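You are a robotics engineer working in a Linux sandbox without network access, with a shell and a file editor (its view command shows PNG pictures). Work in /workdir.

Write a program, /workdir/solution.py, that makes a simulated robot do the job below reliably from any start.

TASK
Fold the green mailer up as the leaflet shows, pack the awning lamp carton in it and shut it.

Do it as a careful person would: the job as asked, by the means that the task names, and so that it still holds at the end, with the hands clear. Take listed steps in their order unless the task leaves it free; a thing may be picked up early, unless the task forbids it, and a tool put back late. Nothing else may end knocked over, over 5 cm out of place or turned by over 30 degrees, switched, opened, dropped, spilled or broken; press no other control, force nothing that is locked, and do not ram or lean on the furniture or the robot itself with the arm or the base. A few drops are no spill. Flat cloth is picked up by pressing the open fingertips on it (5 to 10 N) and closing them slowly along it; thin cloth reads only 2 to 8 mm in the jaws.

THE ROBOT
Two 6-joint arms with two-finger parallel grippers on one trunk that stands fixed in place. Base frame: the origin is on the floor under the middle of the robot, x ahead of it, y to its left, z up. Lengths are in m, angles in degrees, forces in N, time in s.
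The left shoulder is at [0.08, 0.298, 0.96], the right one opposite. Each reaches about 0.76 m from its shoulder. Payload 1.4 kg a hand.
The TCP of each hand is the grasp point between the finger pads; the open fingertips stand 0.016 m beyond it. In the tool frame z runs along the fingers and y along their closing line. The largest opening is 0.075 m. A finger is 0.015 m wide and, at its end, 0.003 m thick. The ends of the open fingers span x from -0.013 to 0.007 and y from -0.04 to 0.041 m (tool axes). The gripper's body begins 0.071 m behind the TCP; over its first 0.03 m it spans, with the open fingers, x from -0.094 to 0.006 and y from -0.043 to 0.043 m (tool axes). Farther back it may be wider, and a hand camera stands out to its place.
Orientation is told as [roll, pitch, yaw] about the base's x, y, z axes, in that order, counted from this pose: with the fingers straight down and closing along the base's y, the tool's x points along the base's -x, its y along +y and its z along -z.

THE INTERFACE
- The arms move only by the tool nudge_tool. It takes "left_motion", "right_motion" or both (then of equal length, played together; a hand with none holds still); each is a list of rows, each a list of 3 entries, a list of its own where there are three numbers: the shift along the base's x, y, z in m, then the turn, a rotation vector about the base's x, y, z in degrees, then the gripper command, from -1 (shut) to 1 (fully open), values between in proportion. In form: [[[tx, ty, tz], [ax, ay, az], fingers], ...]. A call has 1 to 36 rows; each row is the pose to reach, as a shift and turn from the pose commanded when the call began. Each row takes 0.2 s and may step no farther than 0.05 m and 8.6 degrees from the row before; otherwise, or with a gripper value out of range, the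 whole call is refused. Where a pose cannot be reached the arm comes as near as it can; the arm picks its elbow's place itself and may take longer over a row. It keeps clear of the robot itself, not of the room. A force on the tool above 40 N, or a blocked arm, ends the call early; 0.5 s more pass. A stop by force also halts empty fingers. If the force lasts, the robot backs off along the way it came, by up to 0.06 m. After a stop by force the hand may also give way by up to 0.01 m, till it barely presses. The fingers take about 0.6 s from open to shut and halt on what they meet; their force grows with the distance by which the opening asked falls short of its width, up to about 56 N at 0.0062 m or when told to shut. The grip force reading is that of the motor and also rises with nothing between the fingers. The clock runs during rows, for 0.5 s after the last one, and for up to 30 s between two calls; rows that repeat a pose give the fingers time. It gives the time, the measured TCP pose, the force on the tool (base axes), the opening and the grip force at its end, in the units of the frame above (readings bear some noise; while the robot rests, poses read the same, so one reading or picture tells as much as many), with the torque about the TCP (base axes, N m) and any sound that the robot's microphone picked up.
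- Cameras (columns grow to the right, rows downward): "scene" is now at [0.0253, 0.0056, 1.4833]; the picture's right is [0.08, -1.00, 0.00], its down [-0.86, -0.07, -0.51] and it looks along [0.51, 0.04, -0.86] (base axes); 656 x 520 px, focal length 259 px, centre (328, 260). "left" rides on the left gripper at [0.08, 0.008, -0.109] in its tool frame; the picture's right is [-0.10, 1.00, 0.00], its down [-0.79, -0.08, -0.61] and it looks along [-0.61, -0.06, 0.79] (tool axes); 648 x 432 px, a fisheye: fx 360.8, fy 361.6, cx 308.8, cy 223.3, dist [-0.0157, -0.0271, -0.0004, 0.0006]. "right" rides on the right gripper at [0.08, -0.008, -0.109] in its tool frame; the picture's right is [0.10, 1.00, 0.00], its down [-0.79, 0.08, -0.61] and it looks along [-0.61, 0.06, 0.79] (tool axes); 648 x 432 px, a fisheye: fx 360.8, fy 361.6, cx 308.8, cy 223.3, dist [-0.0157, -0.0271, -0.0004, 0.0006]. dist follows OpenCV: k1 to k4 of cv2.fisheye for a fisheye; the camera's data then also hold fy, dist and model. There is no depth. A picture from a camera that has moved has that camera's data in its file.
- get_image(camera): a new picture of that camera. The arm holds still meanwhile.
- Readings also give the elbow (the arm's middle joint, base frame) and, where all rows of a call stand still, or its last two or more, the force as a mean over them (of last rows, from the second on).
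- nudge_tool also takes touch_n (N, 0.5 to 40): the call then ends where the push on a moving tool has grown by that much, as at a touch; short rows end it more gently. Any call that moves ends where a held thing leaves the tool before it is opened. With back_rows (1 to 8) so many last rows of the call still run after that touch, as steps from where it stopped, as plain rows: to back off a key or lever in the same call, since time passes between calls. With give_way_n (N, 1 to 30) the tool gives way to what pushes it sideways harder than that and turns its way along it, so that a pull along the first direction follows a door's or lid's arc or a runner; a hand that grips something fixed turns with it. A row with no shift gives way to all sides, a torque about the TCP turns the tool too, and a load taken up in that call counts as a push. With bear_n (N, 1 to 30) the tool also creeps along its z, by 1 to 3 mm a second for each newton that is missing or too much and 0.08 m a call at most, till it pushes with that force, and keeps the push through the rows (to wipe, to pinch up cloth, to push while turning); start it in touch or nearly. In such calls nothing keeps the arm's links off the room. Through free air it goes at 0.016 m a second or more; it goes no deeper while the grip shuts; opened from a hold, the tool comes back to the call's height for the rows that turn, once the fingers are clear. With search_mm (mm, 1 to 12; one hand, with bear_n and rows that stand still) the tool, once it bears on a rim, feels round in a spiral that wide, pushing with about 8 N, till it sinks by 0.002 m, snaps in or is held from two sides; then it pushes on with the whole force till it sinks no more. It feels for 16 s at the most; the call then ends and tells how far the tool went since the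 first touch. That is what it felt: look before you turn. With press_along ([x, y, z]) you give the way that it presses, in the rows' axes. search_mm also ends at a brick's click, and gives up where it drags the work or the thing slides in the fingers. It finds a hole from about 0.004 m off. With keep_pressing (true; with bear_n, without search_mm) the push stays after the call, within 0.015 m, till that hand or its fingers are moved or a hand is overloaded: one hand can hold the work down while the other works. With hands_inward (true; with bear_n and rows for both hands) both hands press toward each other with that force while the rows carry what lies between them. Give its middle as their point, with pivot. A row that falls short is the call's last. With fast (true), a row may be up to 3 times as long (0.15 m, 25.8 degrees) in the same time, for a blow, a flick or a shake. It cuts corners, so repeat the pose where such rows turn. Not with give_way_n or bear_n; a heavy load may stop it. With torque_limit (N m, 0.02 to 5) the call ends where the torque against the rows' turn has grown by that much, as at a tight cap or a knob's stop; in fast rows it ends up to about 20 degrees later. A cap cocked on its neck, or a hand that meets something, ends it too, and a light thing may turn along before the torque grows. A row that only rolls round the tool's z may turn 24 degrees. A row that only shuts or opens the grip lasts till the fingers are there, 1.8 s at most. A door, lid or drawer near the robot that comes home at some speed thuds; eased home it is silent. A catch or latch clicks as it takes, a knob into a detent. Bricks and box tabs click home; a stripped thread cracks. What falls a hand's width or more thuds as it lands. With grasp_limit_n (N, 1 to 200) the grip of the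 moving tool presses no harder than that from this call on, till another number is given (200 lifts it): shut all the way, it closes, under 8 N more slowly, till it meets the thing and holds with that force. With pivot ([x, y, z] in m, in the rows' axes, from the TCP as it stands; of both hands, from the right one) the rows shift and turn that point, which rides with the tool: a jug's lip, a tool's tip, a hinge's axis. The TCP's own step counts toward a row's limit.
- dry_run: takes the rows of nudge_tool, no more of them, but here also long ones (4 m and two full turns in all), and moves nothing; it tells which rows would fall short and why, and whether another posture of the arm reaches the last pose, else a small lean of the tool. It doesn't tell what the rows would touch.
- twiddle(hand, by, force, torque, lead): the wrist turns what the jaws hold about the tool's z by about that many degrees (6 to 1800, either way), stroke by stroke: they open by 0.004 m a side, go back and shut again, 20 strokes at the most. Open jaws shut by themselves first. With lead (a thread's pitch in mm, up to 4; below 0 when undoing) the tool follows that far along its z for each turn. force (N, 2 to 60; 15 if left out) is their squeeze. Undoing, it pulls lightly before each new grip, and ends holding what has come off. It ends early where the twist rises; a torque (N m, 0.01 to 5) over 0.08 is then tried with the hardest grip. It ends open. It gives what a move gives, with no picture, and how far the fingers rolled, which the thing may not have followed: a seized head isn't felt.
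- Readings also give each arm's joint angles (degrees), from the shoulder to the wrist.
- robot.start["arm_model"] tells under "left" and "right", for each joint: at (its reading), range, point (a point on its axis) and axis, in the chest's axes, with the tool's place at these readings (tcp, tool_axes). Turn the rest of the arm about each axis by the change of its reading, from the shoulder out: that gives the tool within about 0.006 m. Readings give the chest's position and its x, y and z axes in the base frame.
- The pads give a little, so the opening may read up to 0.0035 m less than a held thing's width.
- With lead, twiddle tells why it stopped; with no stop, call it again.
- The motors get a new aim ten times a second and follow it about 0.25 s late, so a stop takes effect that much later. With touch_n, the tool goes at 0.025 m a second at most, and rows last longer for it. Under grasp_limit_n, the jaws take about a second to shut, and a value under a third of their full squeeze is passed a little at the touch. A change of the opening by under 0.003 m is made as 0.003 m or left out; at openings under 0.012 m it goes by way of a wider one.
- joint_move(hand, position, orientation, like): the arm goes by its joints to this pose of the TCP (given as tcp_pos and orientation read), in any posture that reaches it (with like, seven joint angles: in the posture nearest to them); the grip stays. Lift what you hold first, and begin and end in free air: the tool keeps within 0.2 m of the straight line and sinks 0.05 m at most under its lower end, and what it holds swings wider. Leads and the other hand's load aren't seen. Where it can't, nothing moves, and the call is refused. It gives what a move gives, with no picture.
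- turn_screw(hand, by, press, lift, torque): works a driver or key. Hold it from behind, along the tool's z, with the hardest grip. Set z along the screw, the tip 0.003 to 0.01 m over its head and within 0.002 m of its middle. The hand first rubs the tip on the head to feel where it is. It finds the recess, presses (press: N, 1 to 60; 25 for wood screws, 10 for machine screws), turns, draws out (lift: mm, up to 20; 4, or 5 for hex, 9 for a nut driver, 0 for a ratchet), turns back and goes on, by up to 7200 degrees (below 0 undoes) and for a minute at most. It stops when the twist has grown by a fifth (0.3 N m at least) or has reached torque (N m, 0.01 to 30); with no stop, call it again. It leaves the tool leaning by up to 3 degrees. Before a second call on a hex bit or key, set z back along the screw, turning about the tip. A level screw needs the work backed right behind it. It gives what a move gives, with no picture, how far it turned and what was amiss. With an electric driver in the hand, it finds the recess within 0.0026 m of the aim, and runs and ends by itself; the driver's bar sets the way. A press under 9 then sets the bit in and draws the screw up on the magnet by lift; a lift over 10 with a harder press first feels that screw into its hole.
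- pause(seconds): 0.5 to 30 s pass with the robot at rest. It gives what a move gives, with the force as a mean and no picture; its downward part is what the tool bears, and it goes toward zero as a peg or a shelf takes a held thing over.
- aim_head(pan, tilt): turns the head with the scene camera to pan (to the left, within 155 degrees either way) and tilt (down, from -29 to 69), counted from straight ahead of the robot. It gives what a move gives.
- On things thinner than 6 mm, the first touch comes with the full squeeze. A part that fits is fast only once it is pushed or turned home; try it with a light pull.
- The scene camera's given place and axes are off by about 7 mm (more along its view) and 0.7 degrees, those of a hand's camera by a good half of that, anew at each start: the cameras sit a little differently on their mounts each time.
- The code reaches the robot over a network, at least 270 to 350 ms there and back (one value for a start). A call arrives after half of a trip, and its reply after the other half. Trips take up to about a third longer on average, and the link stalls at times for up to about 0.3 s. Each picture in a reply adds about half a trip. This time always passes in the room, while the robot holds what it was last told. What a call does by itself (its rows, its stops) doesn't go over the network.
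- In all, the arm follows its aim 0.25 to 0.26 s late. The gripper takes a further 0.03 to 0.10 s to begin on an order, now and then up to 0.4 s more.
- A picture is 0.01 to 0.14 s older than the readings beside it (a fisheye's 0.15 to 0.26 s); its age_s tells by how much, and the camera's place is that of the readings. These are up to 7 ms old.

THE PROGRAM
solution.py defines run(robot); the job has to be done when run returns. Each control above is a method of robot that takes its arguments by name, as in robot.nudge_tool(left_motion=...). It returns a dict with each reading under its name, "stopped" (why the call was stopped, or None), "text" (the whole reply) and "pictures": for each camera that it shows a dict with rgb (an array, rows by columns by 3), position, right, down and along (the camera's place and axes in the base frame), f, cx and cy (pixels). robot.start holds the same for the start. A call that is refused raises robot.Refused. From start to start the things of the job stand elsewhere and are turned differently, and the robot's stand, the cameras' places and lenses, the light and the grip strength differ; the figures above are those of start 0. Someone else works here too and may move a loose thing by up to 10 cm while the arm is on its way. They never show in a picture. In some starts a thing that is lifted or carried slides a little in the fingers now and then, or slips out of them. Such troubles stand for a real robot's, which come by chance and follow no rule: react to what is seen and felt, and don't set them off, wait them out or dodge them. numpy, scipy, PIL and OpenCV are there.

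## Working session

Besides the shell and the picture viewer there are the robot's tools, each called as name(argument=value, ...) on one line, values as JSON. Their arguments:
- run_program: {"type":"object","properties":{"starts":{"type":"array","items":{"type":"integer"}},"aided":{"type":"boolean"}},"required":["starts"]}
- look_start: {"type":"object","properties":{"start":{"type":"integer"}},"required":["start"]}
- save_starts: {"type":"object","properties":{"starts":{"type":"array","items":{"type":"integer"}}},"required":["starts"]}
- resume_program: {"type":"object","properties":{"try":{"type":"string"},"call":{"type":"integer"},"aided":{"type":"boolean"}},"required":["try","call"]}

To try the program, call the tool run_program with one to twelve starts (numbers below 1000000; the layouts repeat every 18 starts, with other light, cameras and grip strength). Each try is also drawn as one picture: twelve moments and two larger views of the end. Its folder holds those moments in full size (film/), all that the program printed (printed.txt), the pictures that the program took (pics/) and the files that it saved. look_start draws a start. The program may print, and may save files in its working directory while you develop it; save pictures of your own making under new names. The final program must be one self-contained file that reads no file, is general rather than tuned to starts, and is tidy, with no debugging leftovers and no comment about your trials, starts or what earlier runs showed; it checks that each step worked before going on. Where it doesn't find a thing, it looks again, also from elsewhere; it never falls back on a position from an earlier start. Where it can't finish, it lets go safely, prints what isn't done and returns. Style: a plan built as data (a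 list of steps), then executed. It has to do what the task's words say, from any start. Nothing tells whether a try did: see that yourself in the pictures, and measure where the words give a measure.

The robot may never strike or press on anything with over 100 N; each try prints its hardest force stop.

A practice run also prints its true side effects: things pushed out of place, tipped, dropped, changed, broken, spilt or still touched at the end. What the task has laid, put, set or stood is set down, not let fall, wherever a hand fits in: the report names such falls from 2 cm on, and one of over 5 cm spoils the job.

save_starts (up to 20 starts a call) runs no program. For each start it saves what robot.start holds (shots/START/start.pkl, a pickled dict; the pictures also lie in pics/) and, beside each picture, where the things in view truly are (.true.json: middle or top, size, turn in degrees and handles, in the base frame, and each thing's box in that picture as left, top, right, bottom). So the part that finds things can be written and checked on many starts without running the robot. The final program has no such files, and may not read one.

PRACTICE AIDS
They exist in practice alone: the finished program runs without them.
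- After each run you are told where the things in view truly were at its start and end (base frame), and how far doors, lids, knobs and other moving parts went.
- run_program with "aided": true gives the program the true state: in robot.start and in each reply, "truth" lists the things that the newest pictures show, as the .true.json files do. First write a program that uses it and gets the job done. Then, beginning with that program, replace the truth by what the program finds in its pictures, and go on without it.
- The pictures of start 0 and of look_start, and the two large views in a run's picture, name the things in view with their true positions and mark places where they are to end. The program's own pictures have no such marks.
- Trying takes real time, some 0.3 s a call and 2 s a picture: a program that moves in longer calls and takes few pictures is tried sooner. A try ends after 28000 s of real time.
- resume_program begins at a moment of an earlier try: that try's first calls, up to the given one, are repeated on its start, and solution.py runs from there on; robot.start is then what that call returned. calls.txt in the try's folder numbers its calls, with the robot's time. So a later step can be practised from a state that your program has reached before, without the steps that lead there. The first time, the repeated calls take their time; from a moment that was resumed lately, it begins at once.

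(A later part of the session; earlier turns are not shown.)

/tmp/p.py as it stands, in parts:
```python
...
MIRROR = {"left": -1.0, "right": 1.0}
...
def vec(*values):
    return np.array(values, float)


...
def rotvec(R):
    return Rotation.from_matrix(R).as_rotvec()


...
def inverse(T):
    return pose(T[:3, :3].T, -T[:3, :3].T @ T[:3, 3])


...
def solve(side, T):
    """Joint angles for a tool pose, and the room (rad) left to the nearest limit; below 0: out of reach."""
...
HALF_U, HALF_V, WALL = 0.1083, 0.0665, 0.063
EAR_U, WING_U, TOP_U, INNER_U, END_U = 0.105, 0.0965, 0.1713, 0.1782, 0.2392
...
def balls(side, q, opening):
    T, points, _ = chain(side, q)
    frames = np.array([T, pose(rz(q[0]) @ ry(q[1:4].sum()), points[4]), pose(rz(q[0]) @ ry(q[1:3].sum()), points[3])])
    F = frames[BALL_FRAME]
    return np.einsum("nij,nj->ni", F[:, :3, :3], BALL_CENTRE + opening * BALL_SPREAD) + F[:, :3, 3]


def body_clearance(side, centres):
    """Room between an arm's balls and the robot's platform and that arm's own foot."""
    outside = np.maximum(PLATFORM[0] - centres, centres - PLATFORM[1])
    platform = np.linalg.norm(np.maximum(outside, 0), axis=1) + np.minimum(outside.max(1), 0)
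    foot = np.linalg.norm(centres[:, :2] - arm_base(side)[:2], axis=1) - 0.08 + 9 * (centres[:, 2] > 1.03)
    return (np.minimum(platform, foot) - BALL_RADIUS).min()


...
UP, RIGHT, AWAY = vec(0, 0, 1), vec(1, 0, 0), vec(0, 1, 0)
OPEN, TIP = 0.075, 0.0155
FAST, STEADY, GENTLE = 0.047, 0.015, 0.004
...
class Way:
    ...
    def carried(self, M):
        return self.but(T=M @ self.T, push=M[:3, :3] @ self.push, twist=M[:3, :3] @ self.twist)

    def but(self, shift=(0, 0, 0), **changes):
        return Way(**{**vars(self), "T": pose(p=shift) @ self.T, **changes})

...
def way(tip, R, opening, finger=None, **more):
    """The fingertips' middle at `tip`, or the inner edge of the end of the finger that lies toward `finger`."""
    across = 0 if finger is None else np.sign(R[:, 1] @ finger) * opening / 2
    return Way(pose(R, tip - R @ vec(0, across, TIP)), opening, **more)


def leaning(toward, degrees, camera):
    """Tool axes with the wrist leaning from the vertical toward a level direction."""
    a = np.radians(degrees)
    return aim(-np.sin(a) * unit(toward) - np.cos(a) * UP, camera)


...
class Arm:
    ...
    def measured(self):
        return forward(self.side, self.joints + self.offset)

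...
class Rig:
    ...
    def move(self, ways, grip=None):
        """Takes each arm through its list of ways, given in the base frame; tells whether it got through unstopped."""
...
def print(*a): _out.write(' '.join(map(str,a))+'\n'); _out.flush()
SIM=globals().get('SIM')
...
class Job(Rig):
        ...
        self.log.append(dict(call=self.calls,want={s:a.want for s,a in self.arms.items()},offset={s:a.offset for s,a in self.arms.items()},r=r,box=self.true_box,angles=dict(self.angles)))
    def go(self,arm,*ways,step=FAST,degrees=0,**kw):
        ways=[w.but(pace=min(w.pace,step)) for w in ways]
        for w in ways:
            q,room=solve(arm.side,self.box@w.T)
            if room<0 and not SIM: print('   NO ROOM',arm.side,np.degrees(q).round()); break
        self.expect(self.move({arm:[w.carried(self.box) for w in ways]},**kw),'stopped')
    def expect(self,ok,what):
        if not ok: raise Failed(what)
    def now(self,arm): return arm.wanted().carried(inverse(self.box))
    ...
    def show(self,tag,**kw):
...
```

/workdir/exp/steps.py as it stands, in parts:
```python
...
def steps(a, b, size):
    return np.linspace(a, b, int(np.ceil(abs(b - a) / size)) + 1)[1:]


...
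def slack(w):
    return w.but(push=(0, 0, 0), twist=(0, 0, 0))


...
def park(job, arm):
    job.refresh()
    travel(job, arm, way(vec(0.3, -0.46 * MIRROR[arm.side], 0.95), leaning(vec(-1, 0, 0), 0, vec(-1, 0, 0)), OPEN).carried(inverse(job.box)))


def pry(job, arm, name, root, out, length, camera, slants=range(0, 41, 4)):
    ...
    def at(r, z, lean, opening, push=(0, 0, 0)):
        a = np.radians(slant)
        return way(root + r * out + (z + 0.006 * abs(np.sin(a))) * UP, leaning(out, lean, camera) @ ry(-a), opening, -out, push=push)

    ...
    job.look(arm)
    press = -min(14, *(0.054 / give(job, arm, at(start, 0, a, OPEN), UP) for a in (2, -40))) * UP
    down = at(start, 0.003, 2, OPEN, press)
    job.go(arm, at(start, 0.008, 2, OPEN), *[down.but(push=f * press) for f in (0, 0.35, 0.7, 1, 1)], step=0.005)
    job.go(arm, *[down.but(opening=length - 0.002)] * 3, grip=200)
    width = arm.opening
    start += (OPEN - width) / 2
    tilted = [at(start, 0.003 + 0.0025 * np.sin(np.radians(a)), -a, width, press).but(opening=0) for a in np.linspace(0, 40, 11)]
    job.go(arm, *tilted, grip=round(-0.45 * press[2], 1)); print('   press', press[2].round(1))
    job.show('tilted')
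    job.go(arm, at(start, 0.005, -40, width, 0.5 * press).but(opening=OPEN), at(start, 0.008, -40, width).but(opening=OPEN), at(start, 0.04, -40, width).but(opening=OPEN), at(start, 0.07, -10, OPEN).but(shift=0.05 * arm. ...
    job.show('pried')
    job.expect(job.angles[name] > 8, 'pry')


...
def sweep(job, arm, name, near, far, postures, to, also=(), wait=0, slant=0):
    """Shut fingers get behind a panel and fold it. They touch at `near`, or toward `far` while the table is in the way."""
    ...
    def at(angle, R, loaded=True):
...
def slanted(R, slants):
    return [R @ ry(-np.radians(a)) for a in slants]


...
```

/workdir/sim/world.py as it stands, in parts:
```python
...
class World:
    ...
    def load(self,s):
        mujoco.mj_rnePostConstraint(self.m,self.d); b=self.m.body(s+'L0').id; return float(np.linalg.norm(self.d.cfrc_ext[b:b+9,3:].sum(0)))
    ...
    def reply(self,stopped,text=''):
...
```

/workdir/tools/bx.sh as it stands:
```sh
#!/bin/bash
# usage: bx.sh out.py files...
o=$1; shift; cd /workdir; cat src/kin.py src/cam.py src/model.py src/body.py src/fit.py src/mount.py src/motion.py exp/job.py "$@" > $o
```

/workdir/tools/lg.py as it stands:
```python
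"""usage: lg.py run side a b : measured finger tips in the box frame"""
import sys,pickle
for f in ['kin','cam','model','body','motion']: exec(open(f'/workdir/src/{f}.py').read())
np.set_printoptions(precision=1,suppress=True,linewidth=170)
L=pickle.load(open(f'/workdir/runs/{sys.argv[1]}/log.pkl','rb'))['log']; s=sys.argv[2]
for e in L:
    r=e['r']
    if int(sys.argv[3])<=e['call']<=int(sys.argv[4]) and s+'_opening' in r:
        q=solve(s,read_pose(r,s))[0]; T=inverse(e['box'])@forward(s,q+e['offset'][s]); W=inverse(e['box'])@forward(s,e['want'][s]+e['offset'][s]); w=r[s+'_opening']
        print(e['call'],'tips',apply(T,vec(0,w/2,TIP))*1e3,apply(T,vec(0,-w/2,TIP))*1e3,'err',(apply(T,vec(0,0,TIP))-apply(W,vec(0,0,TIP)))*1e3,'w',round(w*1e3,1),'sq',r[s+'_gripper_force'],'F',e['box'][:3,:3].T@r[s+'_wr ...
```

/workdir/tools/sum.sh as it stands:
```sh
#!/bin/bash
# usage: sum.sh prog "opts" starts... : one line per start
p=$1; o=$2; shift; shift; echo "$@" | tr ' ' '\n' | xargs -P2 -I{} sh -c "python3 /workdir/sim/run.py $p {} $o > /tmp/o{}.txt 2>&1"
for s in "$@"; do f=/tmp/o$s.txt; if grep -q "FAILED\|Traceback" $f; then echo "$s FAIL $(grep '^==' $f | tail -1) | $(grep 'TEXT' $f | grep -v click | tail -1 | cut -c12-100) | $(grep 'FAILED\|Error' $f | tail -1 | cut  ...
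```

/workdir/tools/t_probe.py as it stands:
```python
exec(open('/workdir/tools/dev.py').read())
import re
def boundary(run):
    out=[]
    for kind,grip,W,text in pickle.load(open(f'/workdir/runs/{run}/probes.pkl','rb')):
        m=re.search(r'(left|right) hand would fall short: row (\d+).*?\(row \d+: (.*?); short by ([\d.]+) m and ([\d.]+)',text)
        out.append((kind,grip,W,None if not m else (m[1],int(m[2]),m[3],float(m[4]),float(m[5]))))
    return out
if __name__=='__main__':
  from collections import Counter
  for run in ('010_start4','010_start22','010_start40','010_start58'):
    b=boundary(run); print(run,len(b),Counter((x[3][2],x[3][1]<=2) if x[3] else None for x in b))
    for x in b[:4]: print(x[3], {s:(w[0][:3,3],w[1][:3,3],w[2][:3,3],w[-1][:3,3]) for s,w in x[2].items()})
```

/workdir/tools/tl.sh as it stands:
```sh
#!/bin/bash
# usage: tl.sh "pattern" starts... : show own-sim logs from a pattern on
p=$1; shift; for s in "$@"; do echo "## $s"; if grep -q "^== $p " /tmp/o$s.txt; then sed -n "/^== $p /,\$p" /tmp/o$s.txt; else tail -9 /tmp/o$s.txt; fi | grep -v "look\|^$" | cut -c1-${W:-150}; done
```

View /workdir/out/m.png

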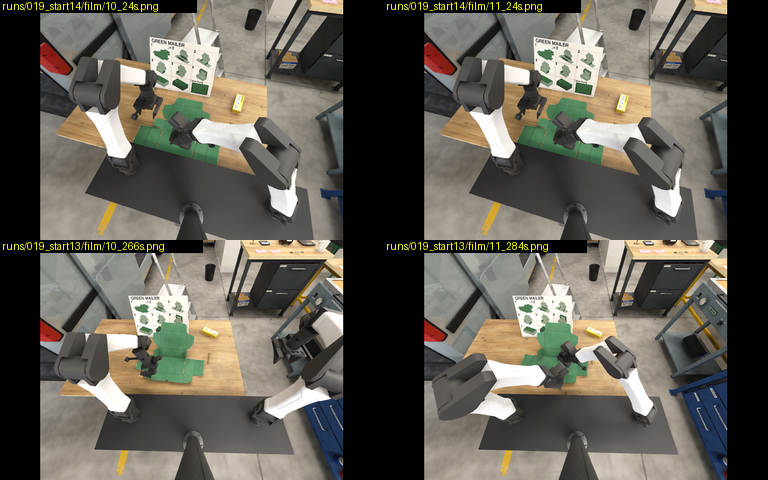

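```bash
cd /workdir && cat tools/t_clear.py | head -40; python3 - <<'EOF'
import pickle
P=pickle.load(open('/workdir/runs/010_start4/probes.pkl','rb')); print(len(P),P[0] if len(str(P[0]))<1200 else str(P[0])[:1200])
EOF
ls exp tools
```

```text
__name__='x'
exec(open('/workdir/tools/t_probe.py').read())
# spheres: (frame, centre, radius); frame f = finger (y counts from the pad face, mirrored), t = tool, w = wrist link (R3 at wrist centre), a = forearm
S0=[('f',(0,0.002,0.010),0.007),('f',(-0.008,0.004,-0.012),0.012),('f',(-0.02,0.008,-0.04),0.018),('f',(-0.065,0.008,-0.06),0.015),('f',(-0.005,0.012,-0.062),0.014),
    ('m',(-0.01,0.025,-0.08),0.018),('m',(-0.078,0.025,-0.08),0.018),('t',(-0.044,0,-0.115),0.032),('t',(-0.044,0,-0.17),0.032),('t',(-0.082,0,-0.10),0.018),
    ('t',(0.04,0,-0.115),0.012),('t',(0.088,0,-0.115),0.018),('w',(0.065,0,0),0.033),('w',(0.05,0,0.05),0.025),('w',(0,0,0.074),0.036),('a',(-0.06,0,-0.02),0.03)]
P0=np.array([[*c,r] for _,c,r in S0])
def frames(side,T):
    q=solve(side,T)[0]; _,pts,_=chain(side,q); R0=rz(q[0])
    return T,pose(R0@ry(q[1]+q[2]+q[3]),pts[4]),pose(R0@ry(q[1]+q[2]),pts[3])
def balls(P,F,grip):
    """F: (n,3,4,4) -> (n,k,4)"""
    out=[]
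    for (kind,_,_),p in zip(S0,P):
        T=F[:,{'w':1,'a':2}.get(kind,0)]
        for sg in ((1,-1) if kind in 'fm' else (1,)):
            c=np.tile(p[:3],(len(F),1))
            if kind=='f': c[:,1]+=(grip+1)*0.01875
            c[:,1]*=sg
            out.append(np.column_stack([np.einsum('nij,nj->ni',T[:,:3,:3],c)+T[:,:3,3],np.full(len(F),p[3])]))
    return np.stack(out,1)
body=[];arm=[]
for run in ('010_start4','010_start22','010_start40','010_start58'):
    for kind,grip,W,b in boundary(run):
        if not b or b[1]<=2 or b[4]>0.5: continue
        T=W['right'][b[1]-1].copy(); d=unit(W['right'][1][:3,3]-W['right'][0][:3,3]); T[:3,3]-=d*b[3]
        if 'body' in b[2] and 'left' not in W: body.append((frames('right',T),grip))
        elif 'other' in b[2]: arm.append((frames('right',T),frames('left',W['left'][0]),grip))
BF=np.array([b[0] for b in body]); BG=np.array([b[1] for b in body]); AR=np.array([a[0] for a in arm]); AL=np.array([a[1] for a in arm]); AG=np.array([a[2] for a in arm])
def dist(x,soft=0.0):
    P=P0+x[:P0.size].reshape(-1,4); x1,y1,z0,z1,mb,ma=x[P0.size:]+[0.16,0.42,0.86,0.89,0.01,0.02]
    B=balls(P,BF,BG); e=np.stack([B[...,0]-x1,np.abs(B[...,1])-y1,np.maximum(z0-B[...,2],B[...,2]-z1)],-1)
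    db=np.linalg.norm(np.maximum(e,0),axis=-1)+np.minimum(e.max(-1),0)-B[...,3]-mb
    R,L=balls(P,AR,AG),balls(P,AL,AG); da=(np.linalg.norm(R[:,:,None,:3]-L[:,None,:,:3],axis=-1)-R[:,:,None,3]-L[:,None,:,3]-ma).reshape(len(R),-1)
    return db,da
def res(x):
    db,da=dist(x); return np.r_[db.min(1)/0.003,da.min(1)/0.003,x[:P0.size]/0.008,x[P0.size:]/[0.05,0.1,0.1,0.05,0.02,0.02]]
best=None
for z0 in (0,-0.06,-0.12):
    x=np.zeros(P0.size+6); x[-4]=z0
178 ('body', 1.0, {'right': [array([[-0.5842108 , -0.20229198,  0.78598708,  0.36      ],
       [-0.23766993,  0.96862588,  0.0726423 , -0.03911397],
       [-0.77602239, -0.14436708, -0.61396042,  0.79725842],
       [ 0.        ,  0.        ,  0.        ,  1.        ]]), array([[-0.5842108 , -0.20229198,  0.78598708,  0.353     ],
       [-0.23766993,  0.96862588,  0.0726423 , -0.03911397],
       [-0.77602239, -0.14436708, -0.61396042,  0.79725842],
       [ 0.        ,  0.        ,  0.        ,  1.        ]]), array([[-0.5842108 , -0.20229198,  0.78598708,  0.346     ],
       [-0.23766993,  0.96862588,  0.0726423 , -0.03911397],
       [-0.77602239, -0.14436708, -0.61396042,  0.79725842],
       [ 0.        ,  0.        ,  0.        ,  1.        ]]), array([[-0.5842108 , -0.20229198,  0.78598708,  0.339     ],
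       [-0.23766993,  0.96862588,  0.0726423 , -0.03911397],
       [-0.77602239, -0.14436708, -0.61396042,  0.79725842],
       [ 0.        ,  0.        ,  0.        ,  1.        ]]), array([[-0.5842108 , -0.20229198,  0.78598708,  0.332     ],
       [-0.23766993,  0.96862588,  0.0726423 , -0.03911397],
       [-0.77602239, -0.14436708, -0.61396042,  0.79725842],
       [
exp:
basic.py
e1.py
e2.py
e3.py
e4.py
e5.py
e6.py
e7.py
e8.py
e9.py
fs.py
hands.py
job.py
m1.py
m1p.py
m2.py
m3.py
m4.py
r1.py
steps.py
steps_c8.py
steps_old6.py
x1.py
x2.py
x3.py
x4.py
x5.py

tools:
build.sh
bx.sh
dev.py
dry.py
fake.py
lg.py
lg.sh
mont.py
par.sh
sum.sh
t_clear.py
t_col.py
t_fit.py
t_force.py
t_layouts.py
t_lean.py
t_mount.py
t_outline.py
t_probe.py
tl.sh
```

```bash
cd /workdir && cat tools/t_probe.py; grep -l probes exp/*.py; sed -n 1,40p $(grep -l probes exp/*.py | head -1) | cut -c1-220
```

```text
exec(open('/workdir/tools/dev.py').read())
import re
def boundary(run):
    out=[]
    for kind,grip,W,text in pickle.load(open(f'/workdir/runs/{run}/probes.pkl','rb')):
        m=re.search(r'(left|right) hand would fall short: row (\d+).*?\(row \d+: (.*?); short by ([\d.]+) m and ([\d.]+)',text)
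        out.append((kind,grip,W,None if not m else (m[1],int(m[2]),m[3],float(m[4]),float(m[5]))))
    return out
if __name__=='__main__':
  from collections import Counter
  for run in ('010_start4','010_start22','010_start40','010_start58'):
    b=boundary(run); print(run,len(b),Counter((x[3][2],x[3][1]<=2) if x[3] else None for x in b))
    for x in b[:4]: print(x[3], {s:(w[0][:3,3],w[1][:3,3],w[2][:3,3],w[-1][:3,3]) for s,w in x[2].items()})
```

```bash
cd /workdir && python3 - <<'EOF'
s=open('exp/steps.py').read()
s=s.replace("""    job.go(arm, *tilted, grip=round(-0.45 * press[2], 1)); print('   press', press[2].round(1))
""","""    job.go(arm, *tilted, grip=round(-0.45 * press[2], 1), must=False); print('   press', press[2].round(1))
""")
s=s.replace("""    job.go(arm, at(start, 0.005, -40, width, 0.5 * press).but(opening=OPEN), at(start, 0.008, -40, width).but(opening=OPEN), at(start, 0.04, -40, width).but(opening=OPEN), at(start, 0.07, -10, OPEN).but(shift=0.05 * arm.out), grip=200)
""","""    here = job.now(arm).but(opening=OPEN)
    here = here.but(shift=(OPEN - width) / 2 * np.sign(here.T[:3, 1] @ out) * here.T[:3, 1])
    job.go(arm, here.but(push=0.5 * here.push), slack(here).but(shift=0.005 * UP), slack(here).but(shift=0.04 * UP), at(start, 0.07, -10, OPEN).but(shift=0.05 * arm.out), grip=200)
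""")
open('exp/steps.py','w').write(s)
s=open('exp/job.py').read()
s=s.replace("def go(self,arm,*ways,step=FAST,degrees=0,**kw):","def go(self,arm,*ways,step=FAST,degrees=0,must=True,**kw):")
s=s.replace("self.expect(self.move({arm:[w.carried(self.box) for w in ways]},**kw),'stopped')","self.expect(self.move({arm:[w.carried(self.box) for w in ways]},**kw) or not must,'stopped')")
open('exp/job.py','w').write(s)
EOF
cat > exp/x6.py <<'EOF'
def probe(job):
    import re
    L,R=job.arms['left'],job.arms['right']; park(job,R); rng=np.random.default_rng(1); out=[]
    while len(out)<260:
        b=np.radians(rng.uniform(-110,110)); toward=vec(-np.cos(b),np.sin(b),0); c=np.radians(rng.uniform(-130,130)); cam=vec(-np.cos(c),np.sin(c),0)
        Rm=leaning(toward,rng.uniform(0,48),cam); y=rng.uniform(-0.02,0.45); w=rng.choice([0,0,OPEN]); down=len(out)%3==2
        x,z=(rng.uniform(0.17,0.3),0.96) if down else (0.42,rng.choice([0.745,0.76,0.78,0.8,0.83,0.86]))
        W=[way(vec(x,y,z)+k*(vec(0,0,-0.006) if down else vec(-0.007,0,0)),Rm,w).T for k in range(36)]
        Q=[solve('left',T) for T in W]; k=next((i for i,(q,r) in enumerate(Q) if r<0.03),36); cl=[body_clearance('left',balls('left',q,w)) for q,_ in Q[:k]]
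        if k<8 or min(cl)>0.0 or cl[0]<0.04: continue
        C=L.command; rows=[[(T[:3,3]-C[:3,3]).tolist(),np.degrees(rotvec(T[:3,:3]@C[:3,:3].T)).tolist(),float(2*w/OPEN-1)] for T in W[:k]]
        try: out.append(('body',2*w/OPEN-1,{'left':W[:k]},job.robot.dry_run(left_motion=rows)['text']))
        except Exception as e: print('refused',e); out.append(None)
    pickle.dump([o for o in out if o],open('probes.pkl','wb'))
def staged(job,L):
    go=job.go
    def go2(arm,*ways,**kw):
        if len(ways)>12 and kw.get('step')==0.015:
            n=len(ways)
            for a,b in ((0,n-8),(n-8,n-6),(n-6,n-4),(n-4,n)): go(arm,*ways[a:b],**kw); job.show('stage'); print('      F',job.reply['left_wrist_force'],'err',((inverse(job.box)@arm.measured()-job.now(arm).T)[:3,3]*1e3).round())
        else: go(arm,*ways,**kw)
    job.go=go2
    try: sweep(job,L,'front',(0.02,-0.113),(0.02,-0.1285),[leaning(-AWAY,l,L.out) for l in (25,20,15,10)],job.memo['to'],(),job.memo['wait'],30)
    finally: job.go=go
def main(job):
    if job.box[1,3]>0.2: return probe(job)
    L,R=job.arms['left'],job.arms['right']; o=L.out
    f=job.robot.start['pictures']['scene']['f']; print('f',f); job.memo.update(to=170 if int(f*10)%2 or SIM else 170,wait=0)
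    across=[(b,l) for l in (25,35,45) for b in (90,70,50,30)]; far=[(b,l) for l in (40,35,46) for b in (90,70,50,30)]
    def flap(a): g=MIRROR[a.side]; return (sweep,a,a.side+' outer',(g*0.158,-0.005),(g*0.238,-0.005),slanted(leaning(a.out,40,-AWAY),range(8,41,4)),92,(a.side+' top',a.side+' inner'))
    def front_ear(a): g=MIRROR[a.side]; return (sweep,a,a.side+' front ear',(g*0.148,-0.1),(g*0.166,-0.1),[leaning(a.out,l,c) for l in (15,25,35,5) for c in (a.out,a.out-0.5*AWAY,a.out-AWAY)],168)
    P=[(park,L),(pry,R,'right inner',R.out*INNER_U,R.out,0.061,-AWAY,range(4,41,4)),(park,R),(pry,L,'front',0.035*o-HALF_V*AWAY,-AWAY,0.0629,o,(0,10,20,30)),(stand_by,L),(hold,R,-0.07*o+0.02*AWAY,far),(staged,L),
       front_ear(L),(stand_by,R),(hold,L,0.02*o-0.005*AWAY,across),front_ear(R),flap(R),(roll,R,False),(park,R),(let_go,L),(park,L)]
    for k,(f,*args) in enumerate(P):
        print('==',k,f.__name__,args[0].side,args[1] if len(args)>1 and isinstance(args[1],str) else ''); f(job,*args)
EOF
tools/bx.sh /tmp/p.py exp/steps.py exp/x6.py; tools/sum.sh /tmp/p.py "film=0" 4 22; tools/tl.sh 1 4 | cut -c1-140
```

```text
4 ok clicks=1  sim 160 r
22 FAIL == 11 sweep right right outer | stopped in row 10 (right): 9 N, lag 0.079 floor|L1:9 R front ear|R outer:7 L outer|table: | [50] FAILED stopped 129s @444,79,-116 l[-17,-4,6]w0 r[179,-8,7]w0 front=82 RO=3 RT=44 RI=30
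## 4
== 1 pry right right inner
   option 5 of 10 0.017
   press -14.0
[8] tilted 16s @419,75,-110 r[200,-1,25]w58 RI=43
[9] pried 18s @420,76,-110 r[261,1,79]w75 RT=-3 RI=16
== 2 park right 
== 3 pry left front
   option 3 of 4 -0.021
   press -14.0
[17] tilted 37s @416,77,-110 l[-35,-88,26]w60 front=43
[18] pried 39s @418,77,-110 l[-85,-101,81]w75 front=18
== 4 stand_by left 
== 5 hold right 
[22] holds 52s @418,77,-110 l[-240,-39,152]w75 r[70,20,7]w0 
== 6 staged left 
   option 1 of 4 0.016
[25] started 61s @419,78,-110 l[21,-119,16]w0 r[70,20,7]w0 front=30
[26] stage 64s @423,78,-112 l[22,-52,45]w0 r[69,20,7]w0 front=115
      F [-13.7, 4.6, 7.1] err [-1. -3. -0.]
[27] stage 66s @422,77,-111 l[22,-42,39]w0 r[68,19,7]w0 front=129
      F [-13.6, 4.0, 8.8] err [ 0. -4.  0.]
[28] stage 67s @422,75,-111 l[22,-36,34]w0 r[66,19,7]w0 front=139 LFE=-4 RFE=-4
      F [-14.6, 4.4, 13.1] err [ 2. -5.  3.]
[29] stage 68s @421,73,-110 l[22,-31,27]w0 r[64,19,7]w0 front=150 LFE=-12 RFE=-11
      F [-16.2, 6.4, 21.9] err [ 4. -8. 10.]
   settle 11.3 mm 6.4 + 5.0 N
[30] swept 70s @421,73,-110 l[22,-30,24]w0 r[64,19,7]w0 front=154 LFE=-18 RFE=-17 RT=0
[31] left 72s @422,73,-110 l[10,-95,145]w0 r[64,18,7]w0 front=84 LFE=-4 RFE=-4
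== 7 sweep left left front ear
[34] started 79s @422,73,-110 l[-149,-73,34]w0 r[64,18,7]w0 LFE=7
[35] swept 84s @421,73,-110 l[-72,-56,36]w0 r[64,18,7]w0 front=76 LFE=160
[36] left 87s @421,73,-110 l[-141,-28,139]w0 r[64,18,7]w0 front=79 LFE=87
== 8 stand_by right 
== 9 hold left 
[41] holds 100s @421,73,-110 l[-20,-6,6]w0 r[238,-42,152]w75 
== 10 sweep right right front ear
   option 6 of 12 0.017
[44] started 109s @422,72,-110 l[-20,-6,6]w0 r[148,-71,35]w0 front=84 RFE=8
[45] swept 114s @422,72,-110 l[-19,-6,6]w0 r[74,-61,32]w0 front=74 RFE=163
[46] left 117s @422,73,-110 l[-19,-6,6]w0 r[145,-33,133]w0 front=79 RFE=89
== 11 sweep right right outer
   option 1 of 9 -0.002
[49] started 127s @423,73,-110 l[-19,-6,6]w0 r[201,-3,14]w0 RT=16 RI=35
[50] swept 130s @423,72,-110 l[-19,-6,6]w0 r[114,-5,50]w0 RO=88 RT=6 RI=21
[51] left 133s @423,72,-110 l[-19,-6,6]w0 r[191,-14,96]w0 RO=39
== 12 roll right 
   option 0 of 8 0.01
   travel spare 0.0 [np.float64(-0.002), np.float64(0.019)]
[54] over 141s @423,72,-110 l[-19,-6,6]w0 r[84,-13,62]w58 RFE=97 RO=92 RT=41 RI=40
[55] half 143s @423,72,-110 l[-19,-7,6]w0 r[89,-12,39]w43 RFE=94 RT=66 RI=63
   TEXT 56 click
[56] squeezed 146s @422,74,-110 l[-18,-5,6]w0 r[105,-12,24]w9 front=83 RFE=90 RT=90 RI=91
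[58] let go 150s @419,75,-111 l[-16,-1,6]w0 r[105,-11,95]w30 
== 13 park right 
== 14 let_go left 
== 15 park left 
sim 160 real 24 {'k': 1.37, 'mu_f': 0.85, 'mu_c': 0.6, 'sett': 0.58}
```

```bash
cd /workdir && cp /tmp/p.py solution.py && echo "PICS=('scene',)" >> solution.py; tools/tl.sh 10 22 | cut -c1-140
```

```text
## 22
== 10 sweep right right front ear
   option 3 of 12 0.005
[44] started 108s @435,74,-118 l[-18,-5,6]w0 r[141,-93,36]w0 RFE=-23
[45] swept 115s @441,84,-119 l[-17,-3,6]w0 r[125,-70,27]w0 front=96 RFE=19 RT=0
[46] left 117s @449,74,-113 l[-17,-4,6]w0 r[140,-57,132]w0 front=90 RFE=6 RI=19
== 11 sweep right right outer
   option 1 of 9 -0.002
[49] started 126s @448,74,-113 l[-17,-4,6]w0 r[200,-6,14]w0 RT=15 RI=34
   TEXT 50 stopped in row 10 (right): 9 N, lag 0.079 floor|L1:9 R front ear|R outer:7 L outer|table:7 floor|L4:6 R top|R4:6 W[ -7.1 -13.1 -1
[50] FAILED stopped 129s @444,79,-116 l[-17,-4,6]w0 r[179,-8,7]w0 front=82 RO=3 RT=44 RI=30
sim 129 real 21 {'k': 1.02, 'mu_f': 0.76, 'mu_c': 0.46, 'sett': 0.59}
```

run_program(starts=[4,22,40,3], aided=true)

```text
start 4: the program ran to its end; ended at 42 s after 21 calls; force stops 0; side effects: none; picture: runs/020_start4/film.png
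truly, at the start (base frame, m): green mailer middle [0.422, 0.079, 0.741], turned -110.0 degrees; awning lamp carton middle [0.738, -0.245, 0.756], turned -81.0 degrees; green mailer inside top [0.426, 0.078, 0.743], turned -110.0 degrees; green mailer front wall middle [0.33, 0.112, 0.741], turned to 0.0 degrees (shut 90.0, open 0.0); green mailer left front ear middle [0.376, 0.239, 0.741], turned to -0.0 degrees (shut 90.0, open 0.0); green mailer right front ear middle [0.286, -0.016, 0.741], turned to -0.0 degrees (shut 90.0, open 0.0); green mailer left outer wall middle [0.469, 0.211, 0.741], turned to 0.0 degrees (shut 90.0, open 0.0); green mailer right outer wall middle [0.376, -0.053, 0.741], turned to 0.0 degrees (shut 90.0, open 0.0); green mailer left wall top middle [0.481, 0.244, 0.741], turned to 0.0 degrees (shut 90.0, open 0.0); green mailer back wall middle [0.515, 0.046, 0.741], turned to -0.0 degrees (shut 90.0, open 0.0); green mailer right wall top middle [0.364, -0.086, 0.741], turned to 0.0 degrees (shut 90.0, open 0.0); green mailer left inner wall middle [0.492, 0.276, 0.741], turned to 0.0 degrees (shut 90.0, open 0.0); green mailer left back ear middle [0.559, 0.174, 0.741], turned to 0.0 degrees (shut 90.0, open 0.0); green mailer right inner wall middle [0.352, -0.118, 0.741], turned to 0.0 degrees (shut 90.0, open 0.0); green mailer right back ear middle [0.468, -0.08, 0.741], turned to 0.0 degrees (shut 90.0, open 0.0); green mailer lid middle [0.606, 0.014, 0.741], turned to -0.0 degrees (shut 90.0, open 0.0)
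truly, at the end (base frame, m): green mailer middle [0.422, 0.077, 0.742], turned -109.0 degrees; awning lamp carton middle [0.738, -0.245, 0.756], turned -81.0 degrees; green mailer inside top [0.425, 0.076, 0.743], turned -109.0 degrees; green mailer left front ear middle [0.374, 0.236, 0.742], turned to 0.0 degrees (shut 90.0, open 0.0); green mailer front wall middle [0.329, 0.109, 0.742], turned to 0.1 degrees (shut 90.0, open 0.0); green mailer left outer wall middle [0.467, 0.21, 0.742], turned to 0.0 degrees (shut 90.0, open 0.0); green mailer left wall top middle [0.478, 0.243, 0.742], turned to 0.0 degrees (shut 90.0, open 0.0); green mailer left inner wall middle [0.49, 0.275, 0.742], turned to 0.0 degrees (shut 90.0, open 0.0); green mailer left back ear middle [0.557, 0.173, 0.742], turned to 0.0 degrees (shut 90.0, open 0.0); green mailer back wall middle [0.514, 0.045, 0.742], turned to -0.0 degrees (shut 90.0, open 0.0); green mailer right front ear middle [0.286, -0.019, 0.742], turned to 0.0 degrees (shut 90.0, open 0.0); green mailer right outer wall middle [0.376, -0.055, 0.742], turned to 0.3 degrees (shut 90.0, open 0.0); green mailer right wall top middle [0.365, -0.088, 0.742], turned to -1.1 degrees (shut 90.0, open 0.0); green mailer left lid wing middle [0.646, 0.128, 0.742], turned to 0.0 degrees (shut 90.0, open 0.0); green mailer right back ear middle [0.469, -0.082, 0.742], turned to 0.0 degrees (shut 90.0, open 0.0); green mailer lid middle [0.605, 0.014, 0.742], turned to 0.0 degrees (shut 90.0, open 0.0)
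truly, parts that move: green mailer front wall turns from 90 (shut) to 0 (open) degrees: 0 at the start, 0 to 0.1 on the way, 0.1 at the end; green mailer left front ear turns from 90 (shut) to 0 (open) degrees: -0 at the start, -0 to -0 on the way, 0 at the end; green mailer right front ear turns from 90 (shut) to 0 (open) degrees: -0 at the start, -0 to -0 on the way, 0 at the end; green mailer left outer wall turns from 90 (shut) to 0 (open) degrees: 0 at the start, 0 to 0 on the way, 0 at the end; green mailer right outer wall turns from 90 (shut) to 0 (open) degrees: 0 at the start, -0.1 to 0.3 on the way, 0.3 at the end; green mailer left wall top turns from 90 (shut) to 0 (open) degrees: 0 at the start, 0 to 0 on the way, 0 at the end; green mailer back wall turns from 90 (shut) to 0 (open) degrees: -0 at the start, -0 to -0 on the way, -0 at the end; green mailer right wall top turns from 90 (shut) to 0 (open) degrees: 0 at the start, -1.1 to 2.1 on the way, -1.1 at the end

start 22: the program ran to its end; ended at 45 s after 21 calls; force stops 0; side effects: none; picture: runs/020_start22/film.png
truly, at the start (base frame, m): green mailer middle [0.422, 0.079, 0.741], turned -110.0 degrees; awning lamp carton middle [0.738, -0.245, 0.756], turned -81.0 degrees; green mailer inside top [0.426, 0.078, 0.743], turned -110.0 degrees; green mailer front wall middle [0.33, 0.112, 0.741], turned to 0.0 degrees (shut 90.0, open 0.0); green mailer left front ear middle [0.376, 0.239, 0.741], turned to -0.0 degrees (shut 90.0, open 0.0); green mailer right front ear middle [0.286, -0.016, 0.741], turned to -0.0 degrees (shut 90.0, open 0.0); green mailer left outer wall middle [0.469, 0.211, 0.741], turned to 0.0 degrees (shut 90.0, open 0.0); green mailer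 left wall top middle [0.481, 0.244, 0.741], turned to 0.0 degrees (shut 90.0, open 0.0); green mailer right outer wall middle [0.376, -0.053, 0.741], turned to 0.0 degrees (shut 90.0, open 0.0); green mailer left inner wall middle [0.492, 0.276, 0.741], turned to 0.0 degrees (shut 90.0, open 0.0); green mailer back wall middle [0.515, 0.046, 0.741], turned to -0.0 degrees (shut 90.0, open 0.0); green mailer right wall top middle [0.364, -0.086, 0.741], turned to 0.0 degrees (shut 90.0, open 0.0); green mailer left back ear middle [0.559, 0.174, 0.741], turned to 0.0 degrees (shut 90.0, open 0.0); green mailer right inner wall middle [0.352, -0.118, 0.741], turned to 0.0 degrees (shut 90.0, open 0.0); green mailer right back ear middle [0.468, -0.08, 0.741], turned to 0.0 degrees (shut 90.0, open 0.0); green mailer lid middle [0.606, 0.014, 0.741], turned to -0.0 degrees (shut 90.0, open 0.0)
truly, at the end (base frame, m): green mailer middle [0.421, 0.076, 0.742], turned -109.0 degrees; awning lamp carton middle [0.738, -0.245, 0.756], turned -81.0 degrees; green mailer inside top [0.425, 0.075, 0.743], turned -109.0 degrees; green mailer left front ear middle [0.375, 0.236, 0.743], turned to 0.0 degrees (shut 90.0, open 0.0); green mailer front wall middle [0.329, 0.109, 0.743], turned to 3.7 degrees (shut 90.0, open 0.0); green mailer left outer wall middle [0.468, 0.208, 0.742], turned to 0.0 degrees (shut 90.0, open 0.0); green mailer left wall top middle [0.479, 0.241, 0.742], turned to 0.0 degrees (shut 90.0, open 0.0); green mailer left inner wall middle [0.491, 0.274, 0.742], turned to 0.0 degrees (shut 90.0, open 0.0); green mailer left back ear middle [0.557, 0.171, 0.742], turned to 0.0 degrees (shut 90.0, open 0.0); green mailer back wall middle [0.514,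 0.044, 0.742], turned to -0.1 degrees (shut 90.0, open 0.0); green mailer right front ear middle [0.285, -0.019, 0.743], turned to 0.0 degrees (shut 90.0, open 0.0); green mailer right outer wall middle [0.375, -0.056, 0.742], turned to 0.2 degrees (shut 90.0, open 0.0); green mailer right wall top middle [0.363, -0.089, 0.742], turned to -1.0 degrees (shut 90.0, open 0.0); green mailer right back ear middle [0.467, -0.083, 0.742], turned to 0.0 degrees (shut 90.0, open 0.0); green mailer left lid wing middle [0.646, 0.125, 0.742], turned to 0.0 degrees (shut 90.0, open 0.0); green mailer right inner wall middle [0.352, -0.12, 0.75], turned to 15.9 degrees (shut 90.0, open 0.0)
truly, parts that move: green mailer front wall turns from 90 (shut) to 0 (open) degrees: 0 at the start, 0 to 3.7 on the way, 3.7 at the end; green mailer left front ear turns from 90 (shut) to 0 (open) degrees: -0 at the start, -0 to -0 on the way, 0 at the end; green mailer right front ear turns from 90 (shut) to 0 (open) degrees: -0 at the start, -0 to -0 on the way, 0 at the end; green mailer left outer wall turns from 90 (shut) to 0 (open) degrees: 0 at the start, 0 to 0 on the way, 0 at the end; green mailer left wall top turns from 90 (shut) to 0 (open) degrees: 0 at the start, 0 to 0 on the way, 0 at the end; green mailer right outer wall turns from 90 (shut) to 0 (open) degrees: 0 at the start, -0.1 to 0.2 on the way, 0.2 at the end; green mailer left inner wall turns from 90 (shut) to 0 (open) degrees: 0 at the start, 0 to 0 on the way, 0 at the end; green mailer back wall turns from 90 (shut) to 0 (open) degrees: -0 at the start, -0.1 to -0 on the way, -0.1 at the end

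start 40: the program ran to its end; ended at 44 s after 21 calls; force stops 0; side effects: none; picture: runs/020_start40/film.png
truly, at the start (base frame, m): green mailer middle [0.422, 0.079, 0.741], turned -110.0 degrees; awning lamp carton middle [0.738, -0.245, 0.756], turned -81.0 degrees; green mailer inside top [0.426, 0.078, 0.743], turned -110.0 degrees; green mailer front wall middle [0.33, 0.112, 0.741], turned to 0.0 degrees (shut 90.0, open 0.0); green mailer left front ear middle [0.376, 0.239, 0.741], turned to -0.0 degrees (shut 90.0, open 0.0); green mailer left outer wall middle [0.469, 0.211, 0.741], turned to 0.0 degrees (shut 90.0, open 0.0); green mailer left wall top middle [0.481, 0.244, 0.741], turned to 0.0 degrees (shut 90.0, open 0.0); green mailer left inner wall middle [0.492, 0.276, 0.741], turned to 0.0 degrees (shut 90.0, open 0.0); green mailer back wall middle [0.515, 0.046, 0.741], turned to -0.0 degrees (shut 90.0, open 0.0); green mailer left back ear middle [0.559, 0.174, 0.741], turned to 0.0 degrees (shut 90.0, open 0.0); green mailer right front ear middle [0.286, -0.016, 0.741], turned to -0.0 degrees (shut 90.0, open 0.0); green mailer right outer wall middle [0.376, -0.053, 0.741], turned to 0.0 degrees (shut 90.0, open 0.0); green mailer right wall top middle [0.364, -0.086, 0.741], turned to 0.0 degrees (shut 90.0, open 0.0); green mailer right back ear middle [0.468, -0.08, 0.741], turned to 0.0 degrees (shut 90.0, open 0.0); green mailer right inner wall middle [0.352, -0.118, 0.741], turned to 0.0 degrees (shut 90.0, open 0.0); green mailer left lid wing middle [0.647, 0.127, 0.741], turned to 0.0 degrees (shut 90.0, open 0.0)
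truly, at the end (base frame, m): green mailer middle [0.421, 0.077, 0.742], turned -109.0 degrees; awning lamp carton middle [0.738, -0.245, 0.756], turned -81.0 degrees; green mailer inside top [0.425, 0.075, 0.743], turned -109.0 degrees; green mailer left front ear middle [0.374, 0.236, 0.742], turned to 0.0 degrees (shut 90.0, open 0.0); green mailer front wall middle [0.329, 0.109, 0.742], turned to 0.1 degrees (shut 90.0, open 0.0); green mailer left outer wall middle [0.467, 0.209, 0.742], turned to 0.0 degrees (shut 90.0, open 0.0); green mailer left wall top middle [0.479, 0.241, 0.742], turned to 0.0 degrees (shut 90.0, open 0.0); green mailer left inner wall middle [0.49, 0.274, 0.742], turned to 0.0 degrees (shut 90.0, open 0.0); green mailer left back ear middle [0.557, 0.172, 0.742], turned to 0.0 degrees (shut 90.0, open 0.0); green mailer back wall middle [0.514, 0.044, 0.742], turned to -0.0 degrees (shut 90.0, open 0.0); green mailer right front ear middle [0.285, -0.019, 0.742], turned to 0.1 degrees (shut 90.0, open 0.0); green mailer right outer wall middle [0.375, -0.056, 0.742], turned to 0.1 degrees (shut 90.0, open 0.0); green mailer right wall top middle [0.363, -0.088, 0.742], turned to -1.1 degrees (shut 90.0, open 0.0); green mailer left lid wing middle [0.646, 0.125, 0.742], turned to 0.0 degrees (shut 90.0, open 0.0); green mailer right back ear middle [0.468, -0.083, 0.742], turned to 0.0 degrees (shut 90.0, open 0.0); green mailer lid middle [0.604, 0.012, 0.741], turned to 0.0 degrees (shut 90.0, open 0.0)
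truly, parts that move: green mailer front wall turns from 90 (shut) to 0 (open) degrees: 0 at the start, 0 to 0.1 on the way, 0.1 at the end; green mailer left front ear turns from 90 (shut) to 0 (open) degrees: -0 at the start, -0 to -0 on the way, 0 at the end; green mailer left outer wall turns from 90 (shut) to 0 (open) degrees: 0 at the start, 0 to 0 on the way, 0 at the end; green mailer left wall top turns from 90 (shut) to 0 (open) degrees: 0 at the start, 0 to 0 on the way, 0 at the end; green mailer left inner wall turns from 90 (shut) to 0 (open) degrees: 0 at the start, 0 to 0 on the way, 0 at the end; green mailer back wall turns from 90 (shut) to 0 (open) degrees: -0 at the start, -0 to -0 on the way, -0 at the end; green mailer left back ear turns from 90 (shut) to 0 (open) degrees: 0 at the start, 0 to 0 on the way, 0 at the end; green mailer right front ear turns from 90 (shut) to 0 (open) degrees: -0 at the start, -0 to 0.1 on the way, 0.1 at the end

start 3: the program ran to its end; ended at 92 s after 261 calls; force stops 0; side effects: none; picture: runs/020_start3/film.png
truly, at the start (base frame, m): green mailer middle [0.388, 0.231, 0.741], turned -101.0 degrees; awning lamp carton middle [0.63, -0.025, 0.756], turned -13.0 degrees; green mailer inside top [0.392, 0.23, 0.743], turned -101.0 degrees; green mailer left front ear middle [0.318, 0.381, 0.741], turned to -0.0 degrees (shut 90.0, open 0.0); green mailer left outer wall middle [0.414, 0.369, 0.741], turned to 0.0 degrees (shut 90.0, open 0.0); green mailer left wall top middle [0.42, 0.403, 0.741], turned to 0.0 degrees (shut 90.0, open 0.0); green mailer left inner wall middle [0.426, 0.437, 0.741], turned to 0.0 degrees (shut 90.0, open 0.0); green mailer front wall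 middle [0.292, 0.249, 0.741], turned to 0.0 degrees (shut 90.0, open 0.0); green mailer left back ear middle [0.508, 0.346, 0.741], turned to 0.0 degrees (shut 90.0, open 0.0); green mailer back wall middle [0.484, 0.213, 0.741], turned to -0.0 degrees (shut 90.0, open 0.0); green mailer left lid wing middle [0.603, 0.314, 0.741], turned to 0.0 degrees (shut 90.0, open 0.0); drill bit middle [0.515, -0.16, 0.743], turned -7.0 degrees; green mailer right front ear middle [0.268, 0.116, 0.741], turned to -0.0 degrees (shut 90.0, open 0.0); green mailer lid middle [0.579, 0.195, 0.741], turned to -0.0 degrees (shut 90.0, open 0.0); green mailer right outer wall middle [0.362, 0.093, 0.741], turned to 0.0 degrees (shut 90.0, open 0.0); green mailer right back ear middle [0.458, 0.081, 0.741], turned to 0.0 degrees (shut 90.0, open 0.0)
truly, at the end (base frame, m): green mailer middle [0.388, 0.231, 0.741], turned -101.0 degrees; awning lamp carton middle [0.63, -0.025, 0.756], turned -13.0 degrees; green mailer inside top [0.392, 0.23, 0.743], turned -101.0 degrees; green mailer left front ear middle [0.318, 0.381, 0.741], turned to -0.0 degrees (shut 90.0, open 0.0); green mailer left outer wall middle [0.414, 0.369, 0.741], turned to 0.0 degrees (shut 90.0, open 0.0); green mailer left wall top middle [0.42, 0.403, 0.741], turned to 0.0 degrees (shut 90.0, open 0.0); green mailer left inner wall middle [0.426, 0.437, 0.741], turned to 0.0 degrees (shut 90.0, open 0.0); green mailer front wall middle [0.292, 0.249, 0.741], turned to 0.0 degrees (shut 90.0, open 0.0); green mailer left back ear middle [0.508, 0.346, 0.741], turned to 0.0 degrees (shut 90.0, open 0.0); green mailer back wall middle [0.484, 0.213, 0.741], turned to -0.0 degrees (shut 90.0, open 0.0); green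 mailer left lid wing middle [0.603, 0.314, 0.741], turned to 0.0 degrees (shut 90.0, open 0.0); green mailer right front ear middle [0.268, 0.116, 0.741], turned to -0.0 degrees (shut 90.0, open 0.0); green mailer lid middle [0.579, 0.195, 0.741], turned to -0.0 degrees (shut 90.0, open 0.0); green mailer right outer wall middle [0.362, 0.093, 0.741], turned to 0.0 degrees (shut 90.0, open 0.0); green mailer right back ear middle [0.458, 0.081, 0.741], turned to 0.0 degrees (shut 90.0, open 0.0); green mailer right wall top middle [0.356, 0.059, 0.741], turned to 0.0 degrees (shut 90.0, open 0.0)
truly, parts that move: green mailer left front ear turns from 90 (shut) to 0 (open) degrees: -0 at the start, -0 to -0 on the way, -0 at the end; green mailer left outer wall turns from 90 (shut) to 0 (open) degrees: 0 at the start, 0 to 0 on the way, 0 at the end; green mailer left wall top turns from 90 (shut) to 0 (open) degrees: 0 at the start, 0 to 0 on the way, 0 at the end; green mailer left inner wall turns from 90 (shut) to 0 (open) degrees: 0 at the start, 0 to 0 on the way, 0 at the end; green mailer front wall turns from 90 (shut) to 0 (open) degrees: 0 at the start, 0 to 0 on the way, 0 at the end; green mailer left back ear turns from 90 (shut) to 0 (open) degrees: 0 at the start, 0 to 0 on the way, 0 at the end; green mailer back wall turns from 90 (shut) to 0 (open) degrees: -0 at the start, -0 to -0 on the way, -0 at the end; green mailer left lid wing turns from 90 (shut) to 0 (open) degrees: 0 at the start, 0 to 0 on the way, 0 at the end
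```

```bash
cd /workdir && for s in 4 22 40; do echo "## $s"; sed -n '/== 3/,$p' runs/020_start$s/log.txt | cut -c1-200; python3 tools/lg.py 020_start$s left 14 19 | cut -c1-130; done
```

```text
## 4
== 3 pry left front
   option 3 of 4 -0.02
   look left 133 0.34 [ 2.8  1.  -1.4  2.5  1.8 -5.6] moved [-9.4 -5.7  1.1]
   look left 123 0.42 [ 2.8  0.9 -1.2  2.8  1.7 -4.6] moved [-0.4 -1.1  0.2]
   NO ROOM left [-20.  65. -25.  -0.  30.  89.]
   press -14.0
[18] tilted 38s @420,78,-109 l[-37,-83,16]w36 
   NO ROOM left [-20.  63. -22.  -1.  30.  89.]
[20] pried 41s @422,77,-109 l[-86,-112,78]w75 
[21] FAILED pry 41s @422,77,-109 l[-86,-112,78]w75 
real 118
14 tips [-35.5 -69.   20.8] [ -34.8 -144.    20.4] err [-0.1 -7.6 -1.1] w 75.0 sq 0.0 F [-1.1  0.6  1.9] {'right inner': 12}
16 tips [-35.7 -65.1   4.9] [ -35.5 -139.9    2.8] err [-0.6 -3.6 -0.8] w 74.8 sq 0.2 F [-0.9 -1.5 19.8] {'right inner': 12}
17 tips [-35.  -67.1   5. ] [ -34.8 -129.     2.5] err [-0.5 -0.4 -0.9] w 61.9 sq 6.7 F [-2.  -0.1 19.6] {'right inner': 12}
18 tips [-36.3 -68.4   4.7] [-36.7 -97.1  26.7] err [ -2.1   7.6 -11.8] w 36.1 sq 0.1 F [-1.2 -5.  10.7] {'right inner': 12}
19 tips [-85.7 -75.3  70. ] [ -85.4 -148.7   85.1] err [-0.9 -6.2 -2. ] w 75.0 sq 0.0 F [-0.8  5.3  0.1] {'right inner': 12}
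## 22
== 3 pry left front
   option 3 of 4 -0.02
   look left 131 0.37 [ 2.8  1.1 -1.4  2.5  1.8 -5.4] moved [-9.7 -5.1  0.8]
   look left 118 0.38 [ 2.9  1.  -1.3  2.4  1.7 -4.2] moved [-0.8  0.9  0.3]
   NO ROOM left [-20.  65. -25.  -0.  30.  89.]
   press -14.0
[18] tilted 41s @420,77,-109 l[-39,-84,16]w38 front=3
   NO ROOM left [-20.  63. -22.  -1.  30.  89.]
[20] pried 43s @421,76,-109 l[-84,-116,80]w75 
[21] FAILED pry 43s @421,76,-109 l[-84,-116,80]w75 
real 123
14 tips [-37.2 -69.7  22.7] [ -36.4 -144.6   22.1] err [-1.8 -8.3  0.7] w 74.9 sq 0.0 F [-1.  -0.1  2.3] {'right inner': 16}
16 tips [-36.4 -64.5   5.1] [ -36.5 -139.3    3. ] err [-1.5 -3.  -0.6] w 74.9 sq 0.0 F [-1.2 -1.9 19.7] {'right inner': 16}
17 tips [-36.6 -66.1   4.9] [ -36.7 -127.4    1.9] err [-1.7  2.1 -1.3] w 61.4 sq 3.2 F [-1.6 -0.  19.2] {'right inner': 16}
18 tips [-38.4 -68.8   3.9] [-39.  -99.1  27.3] err [ -3.4   6.8 -11.7] w 38.3 sq 0.1 F [-2.1 -5.3 11. ] {'front': 3, 'right inner
19 tips [-84.5 -79.6  71.9] [ -84.1 -152.4   88.2] err [  1.7 -10.5   0.5] w 74.6 sq 0.0 F [-0.4  3.4 -0.4] {'front': 4, 'right in
## 40
== 3 pry left front
   option 3 of 4 -0.02
   look left 134 0.38 [ 2.8  0.9 -1.2  2.3  1.8 -5.6] moved [-9.3 -5.8  1. ]
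   look left 125 0.42 [ 2.9  0.9 -1.   2.5  1.7 -4.7] moved [-0.9 -1.  -0.2]
   NO ROOM left [-20.  65. -25.  -0.  30.  89.]
   press -14.0
[18] tilted 40s @419,78,-109 l[-36,-81,11]w18 
   NO ROOM left [-20.  63. -22.  -1.  30.  89.]
[20] pried 42s @421,77,-109 l[-85,-115,78]w75 
[21] FAILED pry 42s @421,77,-109 l[-85,-115,78]w75 
real 123
14 tips [-34.6 -67.8  21.7] [ -34.  -142.8   21.1] err [ 0.7 -6.4 -0.3] w 75.0 sq 0.1 F [-0.5  1.1  1.9] {'right inner': 12}
16 tips [-33.9 -66.    4.4] [ -34.1 -140.8    2.3] err [ 1.  -4.5 -1.4] w 74.8 sq 0.1 F [-1.8 -1.5 21.1] {'right inner': 12}
17 tips [-34.8 -67.5   4.6] [ -34.9 -129.4    1.9] err [ 0.5 -0.5 -1.5] w 61.9 sq 5.6 F [-1.4  1.2 18. ] {'right inner': 12}
18 tips [-35.3 -74.    5.1] [-35.7 -88.6  16.3] err [ -0.8   8.2 -16.8] w 18.4 sq 0.1 F [-0.8 -3.8  7.3] {'right inner': 12}
19 tips [-85.2 -78.1  70.1] [ -84.6 -151.3   86.6] err [ 0.1 -9.8 -1.2] w 75.0 sq 0.0 F [-0.2  2.9  0.6] {'right inner': 12}
```

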